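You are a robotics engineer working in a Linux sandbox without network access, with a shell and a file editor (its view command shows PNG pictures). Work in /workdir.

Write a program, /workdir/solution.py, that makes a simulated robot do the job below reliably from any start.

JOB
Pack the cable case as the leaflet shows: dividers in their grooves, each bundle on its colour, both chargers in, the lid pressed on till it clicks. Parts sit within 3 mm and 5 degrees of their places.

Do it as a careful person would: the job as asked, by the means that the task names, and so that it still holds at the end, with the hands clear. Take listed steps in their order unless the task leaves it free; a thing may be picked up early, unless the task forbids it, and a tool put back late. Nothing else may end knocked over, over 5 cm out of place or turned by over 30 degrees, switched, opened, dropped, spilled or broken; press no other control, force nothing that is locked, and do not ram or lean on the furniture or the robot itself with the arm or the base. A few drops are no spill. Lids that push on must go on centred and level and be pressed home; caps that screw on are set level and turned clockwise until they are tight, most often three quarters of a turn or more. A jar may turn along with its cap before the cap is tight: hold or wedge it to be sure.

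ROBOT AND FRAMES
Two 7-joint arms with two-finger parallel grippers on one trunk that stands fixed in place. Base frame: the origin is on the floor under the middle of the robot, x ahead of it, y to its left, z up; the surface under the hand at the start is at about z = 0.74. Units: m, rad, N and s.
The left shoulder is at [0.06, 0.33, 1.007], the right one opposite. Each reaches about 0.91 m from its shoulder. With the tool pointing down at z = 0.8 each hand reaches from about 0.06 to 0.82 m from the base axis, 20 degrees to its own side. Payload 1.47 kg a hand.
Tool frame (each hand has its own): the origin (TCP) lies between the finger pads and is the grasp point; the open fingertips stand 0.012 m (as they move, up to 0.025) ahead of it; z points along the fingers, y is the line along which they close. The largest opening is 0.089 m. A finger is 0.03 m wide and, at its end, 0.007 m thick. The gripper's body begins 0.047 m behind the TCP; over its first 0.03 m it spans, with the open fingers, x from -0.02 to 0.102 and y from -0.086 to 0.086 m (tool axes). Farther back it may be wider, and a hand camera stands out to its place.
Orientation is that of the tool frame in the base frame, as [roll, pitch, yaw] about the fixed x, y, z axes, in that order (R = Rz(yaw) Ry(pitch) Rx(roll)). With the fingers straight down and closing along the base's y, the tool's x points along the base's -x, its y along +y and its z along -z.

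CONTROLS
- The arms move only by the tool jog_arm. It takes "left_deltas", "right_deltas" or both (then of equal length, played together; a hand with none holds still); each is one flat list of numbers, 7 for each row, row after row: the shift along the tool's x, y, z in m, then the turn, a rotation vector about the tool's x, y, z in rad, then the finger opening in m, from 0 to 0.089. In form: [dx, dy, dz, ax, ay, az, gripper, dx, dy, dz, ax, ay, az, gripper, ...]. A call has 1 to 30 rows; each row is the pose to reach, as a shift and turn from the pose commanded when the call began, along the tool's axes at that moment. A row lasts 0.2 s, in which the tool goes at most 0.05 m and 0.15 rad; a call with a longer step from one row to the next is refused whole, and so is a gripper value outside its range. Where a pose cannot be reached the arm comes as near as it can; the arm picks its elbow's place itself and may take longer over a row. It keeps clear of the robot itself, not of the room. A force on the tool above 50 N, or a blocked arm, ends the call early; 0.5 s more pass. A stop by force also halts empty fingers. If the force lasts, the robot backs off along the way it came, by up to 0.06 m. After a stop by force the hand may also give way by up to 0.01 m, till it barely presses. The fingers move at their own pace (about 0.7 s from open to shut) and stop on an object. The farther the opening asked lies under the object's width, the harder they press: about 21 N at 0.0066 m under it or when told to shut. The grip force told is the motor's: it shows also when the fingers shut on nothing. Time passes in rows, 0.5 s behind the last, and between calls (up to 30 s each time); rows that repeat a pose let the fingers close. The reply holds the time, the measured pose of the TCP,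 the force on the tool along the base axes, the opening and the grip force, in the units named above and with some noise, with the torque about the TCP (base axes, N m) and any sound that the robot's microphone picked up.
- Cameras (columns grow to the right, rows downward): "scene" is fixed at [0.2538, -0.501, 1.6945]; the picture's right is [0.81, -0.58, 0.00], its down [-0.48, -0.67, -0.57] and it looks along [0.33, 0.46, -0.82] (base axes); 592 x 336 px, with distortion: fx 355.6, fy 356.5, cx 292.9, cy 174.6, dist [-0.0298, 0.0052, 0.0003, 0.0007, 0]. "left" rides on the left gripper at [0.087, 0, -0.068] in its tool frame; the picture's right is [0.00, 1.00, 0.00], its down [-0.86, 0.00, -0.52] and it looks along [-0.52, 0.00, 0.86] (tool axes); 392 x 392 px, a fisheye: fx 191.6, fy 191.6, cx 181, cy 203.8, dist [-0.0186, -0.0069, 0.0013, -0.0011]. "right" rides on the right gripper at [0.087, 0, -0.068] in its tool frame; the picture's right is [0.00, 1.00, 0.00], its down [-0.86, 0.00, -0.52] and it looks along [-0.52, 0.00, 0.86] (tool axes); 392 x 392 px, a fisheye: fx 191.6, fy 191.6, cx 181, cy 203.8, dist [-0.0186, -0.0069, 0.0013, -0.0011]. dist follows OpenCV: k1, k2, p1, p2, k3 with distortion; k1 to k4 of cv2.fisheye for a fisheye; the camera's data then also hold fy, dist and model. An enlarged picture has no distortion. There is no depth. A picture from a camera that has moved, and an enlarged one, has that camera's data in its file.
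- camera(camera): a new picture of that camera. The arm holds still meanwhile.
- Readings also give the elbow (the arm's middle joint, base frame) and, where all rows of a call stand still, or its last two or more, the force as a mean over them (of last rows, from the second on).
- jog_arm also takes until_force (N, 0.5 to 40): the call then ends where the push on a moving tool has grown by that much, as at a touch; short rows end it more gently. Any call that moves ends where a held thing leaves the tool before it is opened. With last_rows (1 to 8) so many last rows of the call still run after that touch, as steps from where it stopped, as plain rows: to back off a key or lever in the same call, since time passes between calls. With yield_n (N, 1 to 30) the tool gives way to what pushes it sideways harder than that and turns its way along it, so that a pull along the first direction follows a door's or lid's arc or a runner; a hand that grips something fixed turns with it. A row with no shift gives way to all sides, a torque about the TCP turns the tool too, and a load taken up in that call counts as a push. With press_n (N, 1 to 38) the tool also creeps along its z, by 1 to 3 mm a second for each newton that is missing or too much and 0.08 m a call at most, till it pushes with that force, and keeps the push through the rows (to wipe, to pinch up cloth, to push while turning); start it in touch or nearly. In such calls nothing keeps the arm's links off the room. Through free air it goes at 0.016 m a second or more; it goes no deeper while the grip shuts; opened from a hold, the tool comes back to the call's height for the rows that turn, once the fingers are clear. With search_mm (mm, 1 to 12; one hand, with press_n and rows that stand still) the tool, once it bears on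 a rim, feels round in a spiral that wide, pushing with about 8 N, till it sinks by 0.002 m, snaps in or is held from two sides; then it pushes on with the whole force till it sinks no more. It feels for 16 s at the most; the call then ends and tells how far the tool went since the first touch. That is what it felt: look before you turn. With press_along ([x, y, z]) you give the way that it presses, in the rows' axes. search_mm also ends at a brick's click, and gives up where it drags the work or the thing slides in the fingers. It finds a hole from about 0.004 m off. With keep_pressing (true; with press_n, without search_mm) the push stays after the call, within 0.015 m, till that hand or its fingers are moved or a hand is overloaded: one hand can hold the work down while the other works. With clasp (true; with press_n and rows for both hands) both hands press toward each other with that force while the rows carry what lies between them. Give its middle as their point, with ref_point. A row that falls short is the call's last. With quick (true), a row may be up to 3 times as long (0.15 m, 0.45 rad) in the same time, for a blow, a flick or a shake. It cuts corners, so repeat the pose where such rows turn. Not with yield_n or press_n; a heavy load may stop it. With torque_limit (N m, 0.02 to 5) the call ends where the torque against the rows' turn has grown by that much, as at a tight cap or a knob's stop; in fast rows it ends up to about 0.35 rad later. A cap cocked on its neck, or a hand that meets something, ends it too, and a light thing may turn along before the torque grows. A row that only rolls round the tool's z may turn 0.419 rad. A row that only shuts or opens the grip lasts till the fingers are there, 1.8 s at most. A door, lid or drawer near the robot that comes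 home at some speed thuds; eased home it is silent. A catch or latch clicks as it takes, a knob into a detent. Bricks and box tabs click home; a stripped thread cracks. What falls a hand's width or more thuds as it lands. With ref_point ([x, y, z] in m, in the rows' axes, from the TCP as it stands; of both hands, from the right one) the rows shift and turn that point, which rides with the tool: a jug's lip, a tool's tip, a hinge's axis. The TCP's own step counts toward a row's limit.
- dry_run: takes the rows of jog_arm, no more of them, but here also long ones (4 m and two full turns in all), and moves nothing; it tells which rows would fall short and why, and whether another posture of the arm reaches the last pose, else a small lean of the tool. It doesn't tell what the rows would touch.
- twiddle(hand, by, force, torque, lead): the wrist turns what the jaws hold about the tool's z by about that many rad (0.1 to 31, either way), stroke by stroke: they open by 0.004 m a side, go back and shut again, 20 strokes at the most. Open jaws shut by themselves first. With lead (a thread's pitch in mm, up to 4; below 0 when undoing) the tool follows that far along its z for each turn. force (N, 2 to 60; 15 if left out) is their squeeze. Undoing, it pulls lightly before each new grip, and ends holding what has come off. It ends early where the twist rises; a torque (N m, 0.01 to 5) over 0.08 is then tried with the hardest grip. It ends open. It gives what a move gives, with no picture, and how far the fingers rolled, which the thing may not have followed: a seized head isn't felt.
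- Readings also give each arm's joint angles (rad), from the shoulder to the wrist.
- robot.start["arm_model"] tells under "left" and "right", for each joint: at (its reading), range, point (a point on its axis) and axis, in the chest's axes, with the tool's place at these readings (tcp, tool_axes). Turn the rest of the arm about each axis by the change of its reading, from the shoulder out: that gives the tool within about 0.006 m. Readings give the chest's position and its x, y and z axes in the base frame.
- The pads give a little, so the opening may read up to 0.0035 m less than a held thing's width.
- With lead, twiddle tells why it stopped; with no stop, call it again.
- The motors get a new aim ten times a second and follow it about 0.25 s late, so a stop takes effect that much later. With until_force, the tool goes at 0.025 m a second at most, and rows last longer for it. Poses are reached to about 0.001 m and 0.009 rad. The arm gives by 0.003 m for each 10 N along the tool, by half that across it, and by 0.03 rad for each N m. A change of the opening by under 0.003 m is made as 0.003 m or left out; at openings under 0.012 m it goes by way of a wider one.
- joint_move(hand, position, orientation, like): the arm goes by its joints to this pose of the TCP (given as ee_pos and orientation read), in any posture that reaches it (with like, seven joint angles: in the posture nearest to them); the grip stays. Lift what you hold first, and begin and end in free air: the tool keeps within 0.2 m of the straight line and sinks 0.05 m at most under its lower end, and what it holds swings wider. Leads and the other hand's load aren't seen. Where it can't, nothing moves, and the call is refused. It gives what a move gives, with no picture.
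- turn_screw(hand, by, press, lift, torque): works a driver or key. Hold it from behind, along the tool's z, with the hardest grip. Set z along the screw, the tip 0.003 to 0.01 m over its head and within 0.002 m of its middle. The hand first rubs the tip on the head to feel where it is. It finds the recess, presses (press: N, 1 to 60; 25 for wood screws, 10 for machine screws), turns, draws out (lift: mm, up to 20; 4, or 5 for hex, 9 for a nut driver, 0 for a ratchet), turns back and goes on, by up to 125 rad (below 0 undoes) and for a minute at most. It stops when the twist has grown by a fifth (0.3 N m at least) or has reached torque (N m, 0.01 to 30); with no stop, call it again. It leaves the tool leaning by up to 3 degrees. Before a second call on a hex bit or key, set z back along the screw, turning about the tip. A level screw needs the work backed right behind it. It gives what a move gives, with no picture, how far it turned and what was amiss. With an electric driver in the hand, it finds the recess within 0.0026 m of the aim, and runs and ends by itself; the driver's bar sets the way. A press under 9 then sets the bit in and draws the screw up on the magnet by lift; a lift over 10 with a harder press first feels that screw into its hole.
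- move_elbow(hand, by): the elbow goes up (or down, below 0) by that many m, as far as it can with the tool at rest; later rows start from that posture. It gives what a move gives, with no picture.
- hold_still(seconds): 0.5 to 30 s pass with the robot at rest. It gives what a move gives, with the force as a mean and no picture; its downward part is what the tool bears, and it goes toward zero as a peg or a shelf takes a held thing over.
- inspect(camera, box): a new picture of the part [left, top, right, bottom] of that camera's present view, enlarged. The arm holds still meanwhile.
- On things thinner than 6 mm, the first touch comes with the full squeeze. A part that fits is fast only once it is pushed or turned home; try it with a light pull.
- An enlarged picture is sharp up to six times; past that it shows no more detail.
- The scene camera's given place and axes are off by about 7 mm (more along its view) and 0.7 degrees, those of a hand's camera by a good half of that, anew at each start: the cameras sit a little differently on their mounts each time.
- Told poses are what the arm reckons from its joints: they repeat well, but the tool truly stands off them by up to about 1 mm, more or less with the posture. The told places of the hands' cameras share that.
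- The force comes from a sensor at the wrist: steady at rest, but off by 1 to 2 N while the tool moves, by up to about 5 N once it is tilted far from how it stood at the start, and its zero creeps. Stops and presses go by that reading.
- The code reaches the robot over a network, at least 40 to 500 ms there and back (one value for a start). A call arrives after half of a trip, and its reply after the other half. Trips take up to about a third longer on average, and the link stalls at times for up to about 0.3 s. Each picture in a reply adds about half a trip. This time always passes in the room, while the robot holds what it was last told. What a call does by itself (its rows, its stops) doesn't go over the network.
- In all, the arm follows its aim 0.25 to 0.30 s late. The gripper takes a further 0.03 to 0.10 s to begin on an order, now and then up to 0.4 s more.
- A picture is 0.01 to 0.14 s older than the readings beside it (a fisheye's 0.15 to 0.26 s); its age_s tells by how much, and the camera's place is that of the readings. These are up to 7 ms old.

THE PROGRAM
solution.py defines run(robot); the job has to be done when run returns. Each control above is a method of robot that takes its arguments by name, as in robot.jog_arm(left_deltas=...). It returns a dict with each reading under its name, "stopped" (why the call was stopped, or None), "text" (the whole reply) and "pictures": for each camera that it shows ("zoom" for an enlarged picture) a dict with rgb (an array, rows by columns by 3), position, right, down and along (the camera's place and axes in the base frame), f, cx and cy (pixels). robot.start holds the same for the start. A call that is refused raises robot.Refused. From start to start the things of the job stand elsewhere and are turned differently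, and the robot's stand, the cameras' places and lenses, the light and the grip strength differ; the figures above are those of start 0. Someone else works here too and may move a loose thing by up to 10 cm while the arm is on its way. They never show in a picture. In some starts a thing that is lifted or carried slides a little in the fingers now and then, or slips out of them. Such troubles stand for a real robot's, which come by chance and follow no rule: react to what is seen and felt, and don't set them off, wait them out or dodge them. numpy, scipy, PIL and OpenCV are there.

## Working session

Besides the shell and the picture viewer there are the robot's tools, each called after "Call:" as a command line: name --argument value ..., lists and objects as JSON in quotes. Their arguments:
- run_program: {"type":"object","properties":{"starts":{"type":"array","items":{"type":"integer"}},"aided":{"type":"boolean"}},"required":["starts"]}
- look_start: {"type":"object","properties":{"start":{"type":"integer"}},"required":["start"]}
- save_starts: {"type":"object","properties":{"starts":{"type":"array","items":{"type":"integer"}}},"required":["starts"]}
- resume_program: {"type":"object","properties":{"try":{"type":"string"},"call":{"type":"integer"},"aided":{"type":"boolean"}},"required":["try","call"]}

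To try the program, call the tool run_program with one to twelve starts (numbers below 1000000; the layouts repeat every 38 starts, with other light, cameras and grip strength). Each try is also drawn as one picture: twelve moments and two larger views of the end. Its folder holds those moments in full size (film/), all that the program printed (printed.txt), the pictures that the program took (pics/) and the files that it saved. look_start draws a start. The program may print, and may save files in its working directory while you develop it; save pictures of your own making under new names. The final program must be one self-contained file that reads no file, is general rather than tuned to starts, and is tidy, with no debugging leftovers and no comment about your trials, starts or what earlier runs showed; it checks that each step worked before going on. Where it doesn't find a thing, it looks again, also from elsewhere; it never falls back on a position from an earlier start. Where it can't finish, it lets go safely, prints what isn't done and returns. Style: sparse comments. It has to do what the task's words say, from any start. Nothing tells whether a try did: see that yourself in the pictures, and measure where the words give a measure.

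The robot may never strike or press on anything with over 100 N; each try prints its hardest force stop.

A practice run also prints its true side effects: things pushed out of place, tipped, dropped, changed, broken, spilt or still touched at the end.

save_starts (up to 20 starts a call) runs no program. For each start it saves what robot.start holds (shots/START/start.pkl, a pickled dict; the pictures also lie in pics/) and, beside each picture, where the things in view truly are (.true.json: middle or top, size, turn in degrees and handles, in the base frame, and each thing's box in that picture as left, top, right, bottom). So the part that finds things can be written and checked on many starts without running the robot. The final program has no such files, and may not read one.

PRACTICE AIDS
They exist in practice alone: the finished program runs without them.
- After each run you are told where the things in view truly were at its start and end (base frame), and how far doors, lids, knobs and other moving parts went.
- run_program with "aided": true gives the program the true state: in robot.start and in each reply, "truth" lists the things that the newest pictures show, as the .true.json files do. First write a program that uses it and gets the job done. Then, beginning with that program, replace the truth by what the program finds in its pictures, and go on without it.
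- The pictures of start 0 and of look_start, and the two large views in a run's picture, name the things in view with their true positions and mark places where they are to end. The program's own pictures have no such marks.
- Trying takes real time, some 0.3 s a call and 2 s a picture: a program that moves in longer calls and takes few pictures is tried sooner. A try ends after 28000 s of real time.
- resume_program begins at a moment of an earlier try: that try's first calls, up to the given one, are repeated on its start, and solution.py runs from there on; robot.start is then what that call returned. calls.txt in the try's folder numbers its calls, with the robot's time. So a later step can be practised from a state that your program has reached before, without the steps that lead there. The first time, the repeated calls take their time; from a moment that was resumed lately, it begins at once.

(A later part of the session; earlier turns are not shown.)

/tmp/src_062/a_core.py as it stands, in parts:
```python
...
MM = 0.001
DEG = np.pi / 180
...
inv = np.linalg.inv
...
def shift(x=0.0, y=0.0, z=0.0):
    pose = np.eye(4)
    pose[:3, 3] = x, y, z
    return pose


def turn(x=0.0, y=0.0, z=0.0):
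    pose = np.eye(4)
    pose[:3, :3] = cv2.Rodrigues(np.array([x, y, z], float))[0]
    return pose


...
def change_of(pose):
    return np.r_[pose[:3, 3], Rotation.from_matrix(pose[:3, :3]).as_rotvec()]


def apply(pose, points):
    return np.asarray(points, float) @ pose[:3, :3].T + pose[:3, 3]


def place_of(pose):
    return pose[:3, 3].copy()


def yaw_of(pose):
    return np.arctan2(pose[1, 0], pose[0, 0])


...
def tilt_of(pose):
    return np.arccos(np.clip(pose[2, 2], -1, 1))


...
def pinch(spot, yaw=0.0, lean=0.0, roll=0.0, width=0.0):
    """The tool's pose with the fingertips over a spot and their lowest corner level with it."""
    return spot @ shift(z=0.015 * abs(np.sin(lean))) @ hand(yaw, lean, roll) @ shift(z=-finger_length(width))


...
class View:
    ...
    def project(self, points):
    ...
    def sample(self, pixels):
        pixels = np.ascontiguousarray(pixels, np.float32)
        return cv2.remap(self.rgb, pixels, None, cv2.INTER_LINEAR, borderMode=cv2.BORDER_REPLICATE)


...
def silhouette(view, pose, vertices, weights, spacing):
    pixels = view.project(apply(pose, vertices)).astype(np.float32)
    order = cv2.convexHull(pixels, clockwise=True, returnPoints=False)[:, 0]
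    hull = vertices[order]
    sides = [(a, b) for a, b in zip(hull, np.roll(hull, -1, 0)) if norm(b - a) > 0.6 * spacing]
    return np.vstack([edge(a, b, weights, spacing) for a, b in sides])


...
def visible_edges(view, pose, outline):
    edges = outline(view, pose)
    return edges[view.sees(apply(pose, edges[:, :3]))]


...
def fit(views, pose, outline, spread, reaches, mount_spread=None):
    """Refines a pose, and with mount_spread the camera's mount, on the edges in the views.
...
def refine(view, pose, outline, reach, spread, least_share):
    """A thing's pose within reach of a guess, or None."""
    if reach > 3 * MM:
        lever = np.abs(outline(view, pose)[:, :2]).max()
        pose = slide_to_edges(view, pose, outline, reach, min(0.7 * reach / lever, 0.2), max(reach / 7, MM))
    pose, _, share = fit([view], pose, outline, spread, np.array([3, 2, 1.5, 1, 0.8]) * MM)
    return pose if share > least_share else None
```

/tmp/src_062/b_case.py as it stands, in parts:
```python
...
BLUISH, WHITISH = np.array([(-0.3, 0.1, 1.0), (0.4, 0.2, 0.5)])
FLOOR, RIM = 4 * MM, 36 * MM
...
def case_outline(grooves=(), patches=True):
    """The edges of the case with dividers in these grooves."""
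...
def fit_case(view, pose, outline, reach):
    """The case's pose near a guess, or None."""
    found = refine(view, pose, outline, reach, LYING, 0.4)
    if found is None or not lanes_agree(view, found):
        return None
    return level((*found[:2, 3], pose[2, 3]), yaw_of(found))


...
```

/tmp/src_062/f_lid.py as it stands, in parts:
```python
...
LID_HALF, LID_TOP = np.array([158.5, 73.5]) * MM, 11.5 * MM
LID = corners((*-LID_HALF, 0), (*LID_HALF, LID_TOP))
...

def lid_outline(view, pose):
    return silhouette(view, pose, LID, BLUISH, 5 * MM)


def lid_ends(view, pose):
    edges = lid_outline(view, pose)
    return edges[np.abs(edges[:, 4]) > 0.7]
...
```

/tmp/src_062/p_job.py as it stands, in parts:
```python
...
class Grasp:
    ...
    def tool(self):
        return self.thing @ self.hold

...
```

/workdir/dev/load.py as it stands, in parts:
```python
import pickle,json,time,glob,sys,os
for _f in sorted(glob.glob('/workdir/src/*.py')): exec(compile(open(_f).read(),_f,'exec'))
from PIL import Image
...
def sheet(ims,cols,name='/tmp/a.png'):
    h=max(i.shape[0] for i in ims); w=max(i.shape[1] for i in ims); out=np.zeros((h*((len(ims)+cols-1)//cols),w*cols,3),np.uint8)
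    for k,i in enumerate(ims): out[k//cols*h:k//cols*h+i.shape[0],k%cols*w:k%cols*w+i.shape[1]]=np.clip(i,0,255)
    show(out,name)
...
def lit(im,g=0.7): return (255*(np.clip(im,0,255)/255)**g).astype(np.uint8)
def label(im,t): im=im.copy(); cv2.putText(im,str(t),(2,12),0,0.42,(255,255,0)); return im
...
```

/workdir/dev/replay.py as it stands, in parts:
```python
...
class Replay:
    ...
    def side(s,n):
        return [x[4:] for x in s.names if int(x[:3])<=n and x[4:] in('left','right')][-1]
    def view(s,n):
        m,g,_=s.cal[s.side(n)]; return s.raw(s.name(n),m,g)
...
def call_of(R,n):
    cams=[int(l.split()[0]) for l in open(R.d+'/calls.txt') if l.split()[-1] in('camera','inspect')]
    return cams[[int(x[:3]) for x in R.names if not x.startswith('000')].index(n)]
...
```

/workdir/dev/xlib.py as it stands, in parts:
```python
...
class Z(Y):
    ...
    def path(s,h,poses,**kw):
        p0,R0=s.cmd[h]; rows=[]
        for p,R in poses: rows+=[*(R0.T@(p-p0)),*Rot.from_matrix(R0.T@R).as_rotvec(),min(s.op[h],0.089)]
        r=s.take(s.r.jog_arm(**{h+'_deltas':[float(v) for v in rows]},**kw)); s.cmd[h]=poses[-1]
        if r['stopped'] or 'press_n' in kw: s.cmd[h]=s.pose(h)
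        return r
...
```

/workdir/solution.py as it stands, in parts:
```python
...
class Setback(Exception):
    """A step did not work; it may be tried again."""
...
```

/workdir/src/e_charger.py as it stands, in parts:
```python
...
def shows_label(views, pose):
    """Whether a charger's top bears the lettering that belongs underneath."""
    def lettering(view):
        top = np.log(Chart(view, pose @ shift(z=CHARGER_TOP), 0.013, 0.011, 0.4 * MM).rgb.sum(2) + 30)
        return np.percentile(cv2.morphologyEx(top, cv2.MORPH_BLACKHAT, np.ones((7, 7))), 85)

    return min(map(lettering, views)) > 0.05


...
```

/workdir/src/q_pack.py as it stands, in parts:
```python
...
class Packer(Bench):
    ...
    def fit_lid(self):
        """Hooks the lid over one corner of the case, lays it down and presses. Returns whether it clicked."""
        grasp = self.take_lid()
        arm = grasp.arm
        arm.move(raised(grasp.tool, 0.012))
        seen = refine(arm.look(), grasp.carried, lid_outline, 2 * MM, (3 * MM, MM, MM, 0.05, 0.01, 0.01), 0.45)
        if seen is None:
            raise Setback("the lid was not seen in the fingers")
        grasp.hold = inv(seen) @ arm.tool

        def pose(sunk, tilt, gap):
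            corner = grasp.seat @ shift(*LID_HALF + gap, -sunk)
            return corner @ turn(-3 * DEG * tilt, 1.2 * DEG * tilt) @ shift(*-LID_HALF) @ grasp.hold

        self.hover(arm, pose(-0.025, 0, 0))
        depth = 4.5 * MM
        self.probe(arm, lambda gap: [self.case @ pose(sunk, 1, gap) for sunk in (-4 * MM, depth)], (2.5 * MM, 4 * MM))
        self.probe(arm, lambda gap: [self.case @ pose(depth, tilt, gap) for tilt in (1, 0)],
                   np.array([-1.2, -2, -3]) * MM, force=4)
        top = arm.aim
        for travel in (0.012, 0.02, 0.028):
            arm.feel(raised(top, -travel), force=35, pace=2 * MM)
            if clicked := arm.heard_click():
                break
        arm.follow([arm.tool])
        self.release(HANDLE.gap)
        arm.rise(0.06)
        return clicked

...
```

```bash
cd /workdir; sed -i 's/return min(map(lettering, views)) > 0.05/return min(map(lettering, views)) > 0.04/' src/e_charger.py; cat > /tmp/r3.py <<'EOF'
exec(open('/workdir/dev/replay.py').read())
R=Replay('063_start138'); L=[l.split() for l in open(R.d+'/calls.txt')]
for n in (692,729,766,803,840):
    c=call_of(R,n); print(n,c,' '.join('%s%.1f'%(b[3][0],float(b[1])-float(a[1])) for a,b in zip(L[c-1:c+20],L[c:c+21])))
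for s in (137,139,144):
    R2=Replay(f'063_start{s}'); L=[l.split() for l in open(R2.d+'/calls.txt')]; n=int(R2.names[-1][:3]); c=call_of(R2,n)
    print(s,n,c,' '.join('%s%.1f'%(b[3][0],float(b[1])-float(a[1])) for a,b in zip(L[c-1:c+20],L[c:c+21])))
ims=[]
for n in (688,692,725,729,836,840):
    ims.append(label(cv2.resize(lit(R.view(n).rgb),None,fx=1.5,fy=1.5),n))
sheet(ims,3)
EOF
python3 /tmp/r3.py
```

```text
692 633 j2.1 j2.4 j1.4 j2.3 j1.3 j2.2 j1.2 j2.3 j1.2 j1.5 j3.2 j1.7 j4.8 j1.3 j2.0 j1.1 j1.8 j1.2 j2.8 j1.7 c0.3
729 669 j2.1 j2.5 j1.4 j2.3 j1.2 j2.3 j1.2 j2.4 j1.2 j1.2 j3.3 j1.5 j4.9 j1.2 j2.1 j1.0 j1.9 j1.2 j2.8 j1.4 c0.3
766 705 j2.1 j2.6 j1.4 j2.3 j1.3 j2.3 j1.2 j2.4 j1.2 j1.3 j3.2 j1.5 j4.7 j1.2 j2.1 j1.0 j1.8 j1.3 j2.7 j1.7 c0.3
803 741 j2.2 j2.4 j1.5 j2.2 j1.2 j2.4 j1.2 j2.4 j1.3 j1.4 j3.3 j1.4 j4.8 j1.2 j2.0 j1.1 j1.8 j1.3 j2.7 j1.7 c0.3
840 777 j2.1 j2.4 j1.5 j2.2 j2.2 j1.9 j1.0 j1.3 j2.2 j2.7 j1.2 j1.3
137 610 556 j2.0 j2.4 j1.4 j2.2 j2.2 j1.8 j1.0 j1.2 j2.2 j2.6 j1.2 j1.3
139 587 534 j2.1 j2.4 j1.4 j2.2 j2.2 j1.8 j1.0 j1.4 j2.2 j1.2 j2.6 j1.2
144 643 590 j1.7 j2.2 j1.2 j2.0 j2.0 j1.4 j0.8 j1.1 j2.0 j1.0 j2.2 j1.0
```

View /tmp/a.png

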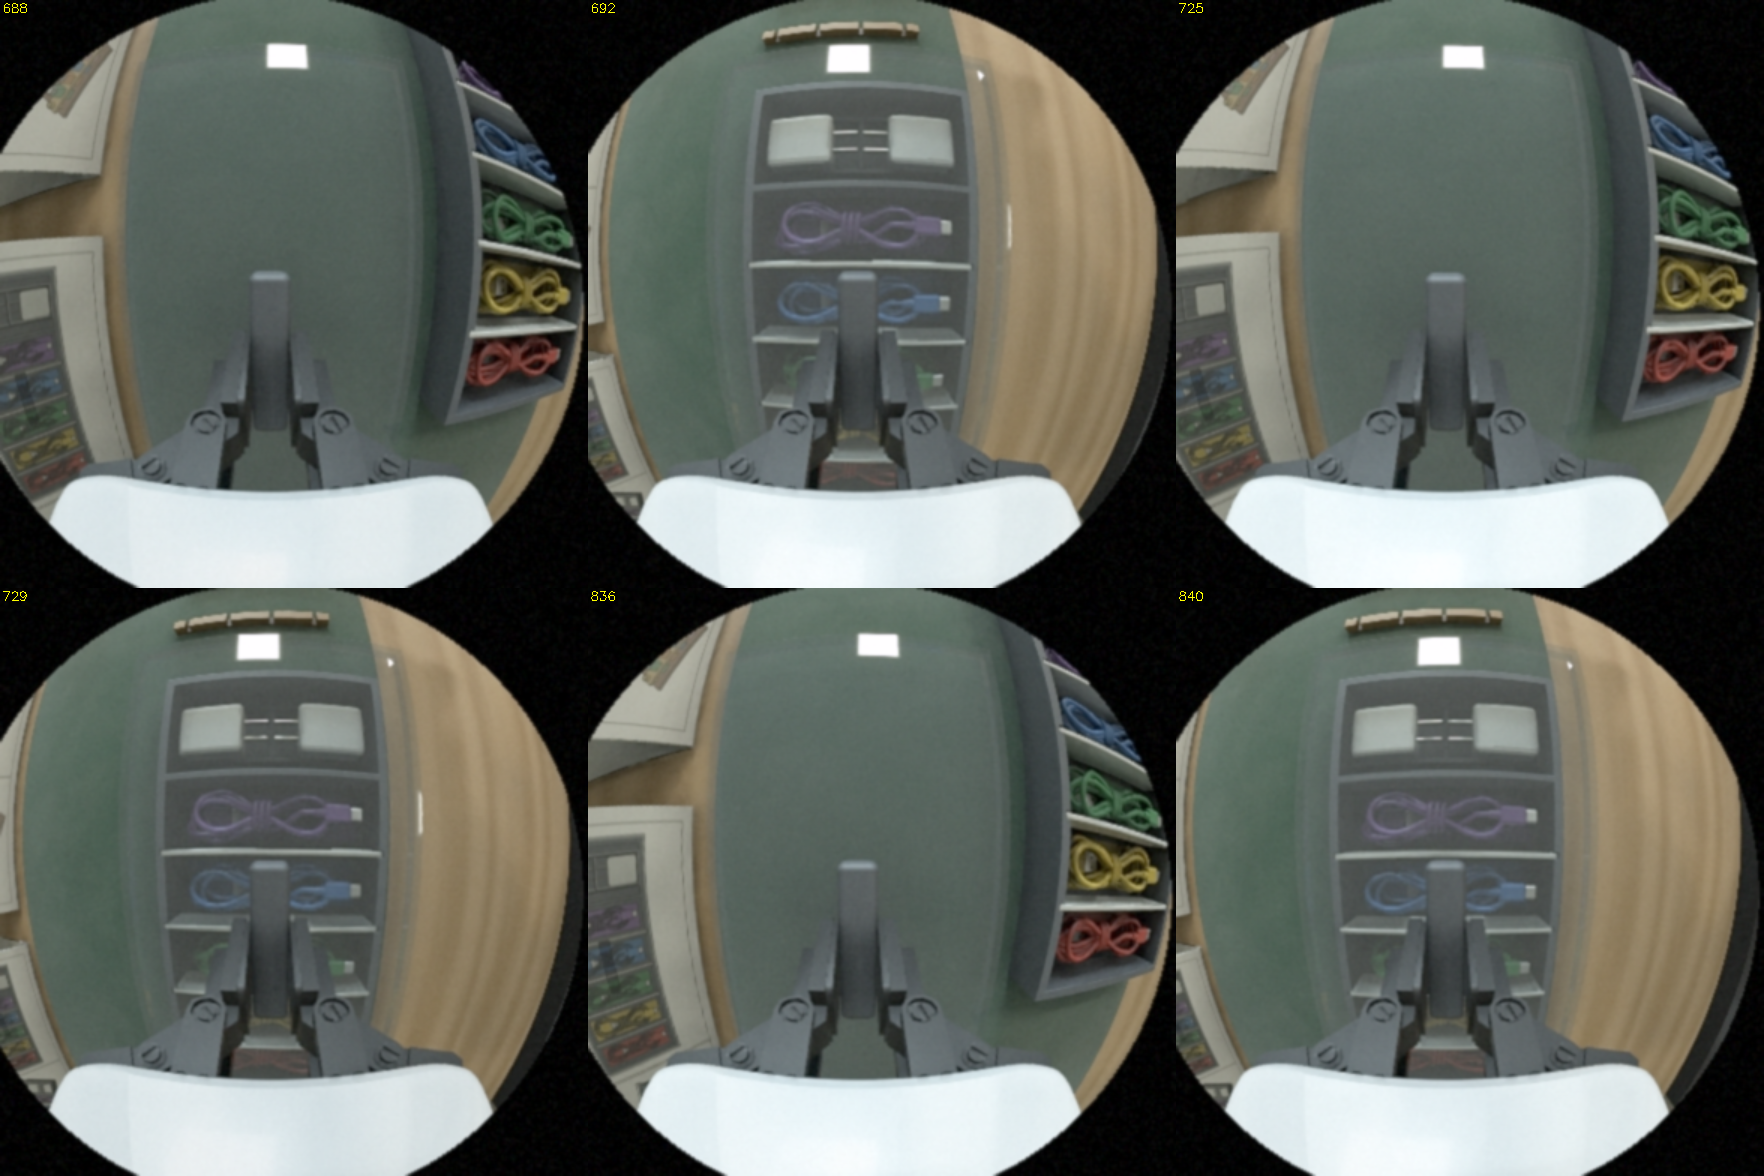

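```bash
cd /workdir; cat > /tmp/r4.py <<'EOF'
exec(open('/workdir/dev/replay.py').read())
def test(R,pairs):
  for n,m in pairs:
    v=R.view(n); v.opening=0.016; out=[]
    for lean in (10,):
        hold=pinch(shift(z=LID_TOP+2*MM),0,lean*DEG); carried=v.tool@inv(hold)
        seen=refine(v,carried,lid_outline,2*MM,(3*MM,MM,MM,0.05,0.01,0.01),0.3)
        if seen is None: print(n,None); continue
        c=change_of(inv(carried)@seen); w=R.view(m); w.opening=0.016
        case=fit_case(w,R.cal[R.side(m)][2],case_outline(range(4),patches=False),16*MM)
        e=change_of(inv(case@shift(z=RIM))@w.tool@inv(v.tool)@seen@turn(z=np.pi/2)) if case is not None else np.zeros(6)
        print(n,'tilt',round(tilt_of(carried)/DEG,1),'in hand',c[:3]/MM,c[3:]/DEG,'| case',None if case is None else (place_of(case)[:2]/MM,round(yaw_of(case)/DEG,2)),'lid over case',e[:3]/MM)
R=Replay('063_start138'); test(R,[(688,692),(725,729),(762,766),(799,803),(836,840)])
for s in (137,139,134,142):
    R=Replay(f'063_start{s}'); print(s); test(R,[(int(R.names[-2][:3]),int(R.names[-1][:3]))])
EOF
python3 /tmp/r4.py
```

```text
688 None
725 None
762 None
799 None
836 None
137
606 tilt 0.1 in hand [-0.06  0.1   1.28] [ 0.69 -0.45  0.33] | case (array([546.88,  88.91]), np.float64(-0.09)) lid over case [-0.16  1.39 24.72]
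139
583 None
134
611 tilt 0.2 in hand [-0.47 -0.09  1.62] [-0.11 -0.82  0.38] | case (array([548.46,  86.15]), np.float64(-0.11)) lid over case [-1.58  1.47 24.41]
142
696 tilt 0.1 in hand [-0.03 -0.08  1.16] [ 0.04 -0.39  0.4 ] | case (array([548.81,  92.46]), np.float64(-0.52)) lid over case [ 0.   -0.58 24.64]
```

```bash
cd /workdir; sed -i 's/for lean in (10,):/for lean in (round(np.degrees(np.arccos(-v.tool[2,2]))\/10)*10,):/; s/print(n,.tilt.,/print(n,lean,"tilt",/' /tmp/r4.py; python3 /tmp/r4.py
```

```text
688 20 tilt 0.2 in hand [3.   0.08 0.52] [-0.91  0.9  -0.27] | case (array([596.91,  41.81]), np.float64(-0.47)) lid over case [ 0.39 -0.55 24.5 ]
725 20 tilt 0.1 in hand [ 1.69  0.25 -0.4 ] [-1.52  0.84 -0.16] | case (array([596.89,  42.03]), np.float64(-0.49)) lid over case [-0.19  0.98 25.02]
762 20 tilt 0.2 in hand [ 2.56  0.32 -0.13] [-1.41  0.93 -0.23] | case (array([596.73,  42.54]), np.float64(-0.44)) lid over case [-0.04  1.29 25.06]
799 20 tilt 0.2 in hand [ 2.53 -0.32  0.41] [-0.59  0.93 -0.29] | case (array([596.92,  42.41]), np.float64(-0.45)) lid over case [-0.21  0.61 24.61]
836 20 tilt 0.2 in hand [-0.5  -0.41 -0.04] [-0.08 -0.1   0.46] | case (array([597.18,  42.61]), np.float64(-0.43)) lid over case [-0.12  1.17 25.15]
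137
606 10 tilt 0.1 in hand [-0.06  0.1   1.28] [ 0.69 -0.45  0.33] | case (array([546.88,  88.91]), np.float64(-0.09)) lid over case [-0.16  1.39 24.72]
139
583 20 tilt 0.1 in hand [0.6  0.08 0.78] [ 0.12  0.32 -0.31] | case (array([544.26, -12.43]), np.float64(-0.33)) lid over case [ 1.4   1.46 24.77]
134
611 10 tilt 0.2 in hand [-0.47 -0.09  1.62] [-0.11 -0.82  0.38] | case (array([548.46,  86.15]), np.float64(-0.11)) lid over case [-1.58  1.47 24.41]
142
696 10 tilt 0.1 in hand [-0.03 -0.08  1.16] [ 0.04 -0.39  0.4 ] | case (array([548.81,  92.46]), np.float64(-0.52)) lid over case [ 0.   -0.58 24.64]
```

```bash
cd /workdir; python3 - <<'EOF'
def sub(f,a,b):
    f='/workdir/src/'+f; s=open(f).read(); assert s.count(a)==1,(f,a,s.count(a)); open(f,'w').write(s.replace(a,b))
sub('f_lid.py','''def lid_outline(view, pose):
    return silhouette(view, pose, LID, BLUISH, 5 * MM)
''','''def lid_outline(view, pose):
    """The lid's edges, but for those that a lamp's glint outshines."""
    edges = silhouette(view, pose, LID, BLUISH, 5 * MM)
    nearby = view.project(apply(pose, edges[:, :3]))[:, None] + np.mgrid[-6:7:3, -6:7:3].reshape(2, -1).T
    return edges[view.sample(nearby).min(2).max(1) < 215]
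''')
EOF
python3 /tmp/r4.py; cat > /tmp/r5.py <<'EOF'
exec(open('/workdir/dev/replay.py').read())
def old(view,pose): return silhouette(view, pose, LID, BLUISH, 5 * MM)
for d in sorted(glob.glob('/workdir/runs/063_start*'))+sorted(glob.glob('/workdir/runs/061_start*')):
    if '129' in d: continue
    R=Replay(os.path.basename(d)); v=R.view(int(R.names[-2][:3])); v.opening=0.016
    lean=round(np.degrees(np.arccos(-v.tool[2,2]))/10)*10; carried=v.tool@inv(pinch(shift(z=LID_TOP+2*MM),0,lean*DEG)); o=[]
    for f in (old,lid_outline):
        p,_,sh=fit([v],carried,f,(3*MM,MM,MM,0.05,0.01,0.01),np.array([3, 2, 1.5, 1, 0.8]) * MM); c=change_of(inv(carried)@p)
        o.append('n%d share %.2f x %.1f pitch %.2f'%(len(visible_edges(v,p,f)),sh,c[0]/MM,c[4]/DEG))
    print(d[-3:],lean,' | '.join(o))
EOF
python3 /tmp/r5.py
```

```text
688 20 tilt 0.2 in hand [3.15 0.06 0.49] [-0.88  0.89 -0.27] | case (array([596.91,  41.81]), np.float64(-0.47)) lid over case [ 0.36 -0.71 24.47]
725 20 tilt 0.1 in hand [ 1.6   0.25 -0.44] [-1.56  0.82 -0.15] | case (array([596.89,  42.03]), np.float64(-0.49)) lid over case [-0.2   1.07 24.98]
762 20 tilt 0.2 in hand [ 2.51  0.32 -0.14] [-1.42  0.93 -0.23] | case (array([596.73,  42.54]), np.float64(-0.44)) lid over case [-0.04  1.33 25.05]
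799 20 tilt 0.2 in hand [ 2.61 -0.33  0.38] [-0.6   0.92 -0.28] | case (array([596.92,  42.41]), np.float64(-0.45)) lid over case [-0.22  0.52 24.58]
836 20 tilt 0.2 in hand [-0.42 -0.39 -0.04] [-0.11 -0.1   0.46] | case (array([597.18,  42.61]), np.float64(-0.43)) lid over case [-0.1   1.09 25.16]
137
606 10 tilt 0.1 in hand [-0.06  0.1   1.28] [ 0.69 -0.45  0.33] | case (array([546.88,  88.91]), np.float64(-0.09)) lid over case [-0.16  1.39 24.72]
139
583 20 tilt 0.1 in hand [0.6  0.08 0.78] [ 0.12  0.32 -0.31] | case (array([544.26, -12.43]), np.float64(-0.33)) lid over case [ 1.4   1.46 24.77]
134
611 10 tilt 0.2 in hand [-0.54 -0.12  1.63] [-0.03 -0.84  0.39] | case (array([548.46,  86.15]), np.float64(-0.11)) lid over case [-1.62  1.54 24.42]
142
696 10 tilt 0.1 in hand [-0.03 -0.08  1.16] [ 0.04 -0.39  0.4 ] | case (array([548.81,  92.46]), np.float64(-0.52)) lid over case [ 0.   -0.58 24.64]
134 10 n73 share 0.79 x -0.5 pitch -0.82 | n71 share 0.81 x -0.5 pitch -0.84
135 20 n103 share 0.96 x 0.3 pitch -0.00 | n103 share 0.96 x 0.3 pitch -0.00
136 20 n97 share 0.96 x 0.1 pitch 0.15 | n97 share 0.96 x 0.1 pitch 0.15
137 10 n66 share 0.82 x -0.1 pitch -0.45 | n66 share 0.82 x -0.1 pitch -0.45
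138 20 n102 share 0.76 x -0.5 pitch -0.10 | n96 share 0.74 x -0.4 pitch -0.10
139 20 n103 share 0.99 x 0.6 pitch 0.32 | n103 share 0.99 x 0.6 pitch 0.32
140 10 n68 share 0.96 x 0.0 pitch 0.57 | n68 share 0.96 x 0.0 pitch 0.57
141 30 n102 share 1.00 x 0.6 pitch 0.11 | n102 share 1.00 x 0.6 pitch 0.11
142 10 n68 share 0.97 x -0.0 pitch -0.39 | n68 share 0.97 x -0.0 pitch -0.39
143 20 n96 share 0.90 x -0.1 pitch 0.05 | n96 share 0.90 x -0.1 pitch 0.05
144 10 n65 share 0.86 x 0.0 pitch -0.20 | n61 share 0.84 x 0.0 pitch -0.22
145 10 n65 share 0.86 x 0.0 pitch 0.00 | n63 share 0.86 x 0.0 pitch -0.00
122 20 n103 share 0.73 x 0.1 pitch 0.06 | n97 share 0.69 x -0.1 pitch 0.06
123 20 n102 share 1.00 x -0.4 pitch -0.17 | n102 share 1.00 x -0.4 pitch -0.17
124 10 n70 share 0.90 x 0.0 pitch -0.12 | n70 share 0.90 x 0.0 pitch -0.12
125 20 n105 share 1.00 x 0.2 pitch 0.11 | n104 share 1.00 x 0.2 pitch 0.10
126 10 n64 share 0.75 x -0.0 pitch -0.14 | n64 share 0.75 x -0.0 pitch -0.14
127 20 n104 share 0.83 x -0.3 pitch 0.16 | n104 share 0.83 x -0.3 pitch 0.16
128 10 n67 share 0.78 x 0.0 pitch 0.06 | n67 share 0.78 x 0.0 pitch 0.06
130 10 n66 share 0.92 x 0.0 pitch 0.25 | n66 share 0.92 x 0.0 pitch 0.25
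131 20 n98 share 0.95 x 0.6 pitch 0.13 | n98 share 0.95 x 0.6 pitch 0.13
132 20 n103 share 0.90 x 0.6 pitch 0.20 | n103 share 0.90 x 0.6 pitch 0.20
133 10 n67 share 0.79 x 0.0 pitch 0.27 | n67 share 0.79 x 0.0 pitch 0.27
```

```bash
cd /workdir; cp /tmp/src_062/f_lid.py src/f_lid.py; python3 - <<'EOF'
def sub(f,a,b):
    f='/workdir/src/'+f; s=open(f).read(); assert s.count(a)==1,(f,a,s.count(a)); open(f,'w').write(s.replace(a,b))
sub('q_pack.py','''            raise Setback("the lid was not seen in the fingers")
        grasp.hold = inv(seen) @ arm.tool
''','''            raise Setback("the lid was not seen in the fingers")
        if self.setbacks % 3 < 2:
            grasp.hold = inv(seen) @ arm.tool
''')
EOF
./build.sh; python3 -c "import solution"; python3 -m pyflakes solution.py 2>/dev/null; awk 'length>120' solution.py; diff /tmp/sol_062.py solution.py; cp solution.py /tmp/sol_065.py; rm -rf /tmp/src_065; cp -r src /tmp/src_065
```

```text
2040 solution.py
753a754
> FLIP = shift(z=CHARGER_TOP) @ turn(x=np.pi)
780a782,790
> def shows_label(views, pose):
>     """Whether a charger's top bears the lettering that belongs underneath."""
>     def lettering(view):
>         top = np.log(Chart(view, pose @ shift(z=CHARGER_TOP), 0.013, 0.011, 0.4 * MM).rgb.sum(2) + 30)
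>         return np.percentile(cv2.morphologyEx(top, cv2.MORPH_BLACKHAT, np.ones((7, 7))), 85)
> 
>     return min(map(lettering, views)) > 0.04
> 
> 
1781c1791
<         for leeway in np.array([1.8, 1.8, 2, 2, 2.2, 2.4, 2.6]) * MM:
---
>         for leeway in np.array([1.5, 1.5, 1.6, 1.8, 2, 2.2, 2.4, 2.6]) * MM:
1793c1803,1805
<                 home = self.case @ seat @ turn(z=-yaw) @ shift(*-middle) @ inv(self.case @ seat)
---
>                 # Dragged sideways, a bundle rocks before it slides.
>                 rocking = 2 * MM * middle[1] * abs(middle[1]) / (middle @ middle + MM**2)
>                 home = self.case @ seat @ turn(z=-yaw) @ shift(*-middle - (0, rocking, 0)) @ inv(self.case @ seat)
1833,1834c1845,1846
<         def holds(leans, rolls=(0,), x=0.001):
<             return pinches(shift(x, 0, 0.012), (0, np.pi), leans, rolls, 0.036)
---
>         def holds(leans, rolls=(0,), x=0.001, z=0.012):
>             return pinches(shift(x, 0, z), (0, np.pi), leans, rolls, 0.036)
1858c1870,1871
<             if grasp := plan(charger):
---
>             upside_down = shows_label(self.views, charger)
>             if not upside_down and (grasp := plan(charger)):
1861,1863c1874,1883
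<             askew = [hold for x in (0.001, 0.016, -0.014) for hold in holds((0, 10, 20, 30), ROLLS, x)]
<             places = (place for place in self.free_places() if plan(place, (0,)))
<             place = self.set_aside(charger, askew, SIDES_ASKEW, places, sight)
---
>             places = list(itertools.islice((place for place in self.free_places() if plan(place, (0,))), 6))
>             pairs = ((Grasp(charger @ FLIP, FLIP @ giving, inv(self.case) @ spot @ FLIP, SIDES),
>                       Grasp(place, taking, inv(self.case) @ place, SIDES))
>                      for giving, taking in itertools.product(holds((0,), z=0.0138), repeat=2)
>                      for spot in places[:2] for place in places[:2])
>             if upside_down and (grasp := self.turn_over(pairs, sight)):
>                 self.put_down(place := grasp.thing)
>             else:
>                 askew = [hold for x in (0.001, 0.016, -0.014) for hold in holds((0, 10, 20, 30), ROLLS, x)]
>                 place = self.set_aside(charger, askew, SIDES_ASKEW, places, sight)
1947c1967,1968
<         grasp.hold = inv(seen) @ arm.tool
---
>         if self.setbacks % 3 < 2:
>             grasp.hold = inv(seen) @ arm.tool
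1978,1981c1999,2001
<         """Where something has fallen, it may have shifted the bundles."""
<         if self.fallen:
<             for colour in range(5):
<                 self.persist(self.lay_bundle, colour, True)
---
>         """Goes over the bundles again, which a jolt of the case may have shifted."""
>         for colour in reversed(range(5)):
>             self.persist(self.lay_bundle, colour, True)
1994a2015
>         case = self.case
1997c2018,2019
<         self.review()
---
>         if self.fallen or distance(case, self.case) > 3 * MM:
>             self.review()
```

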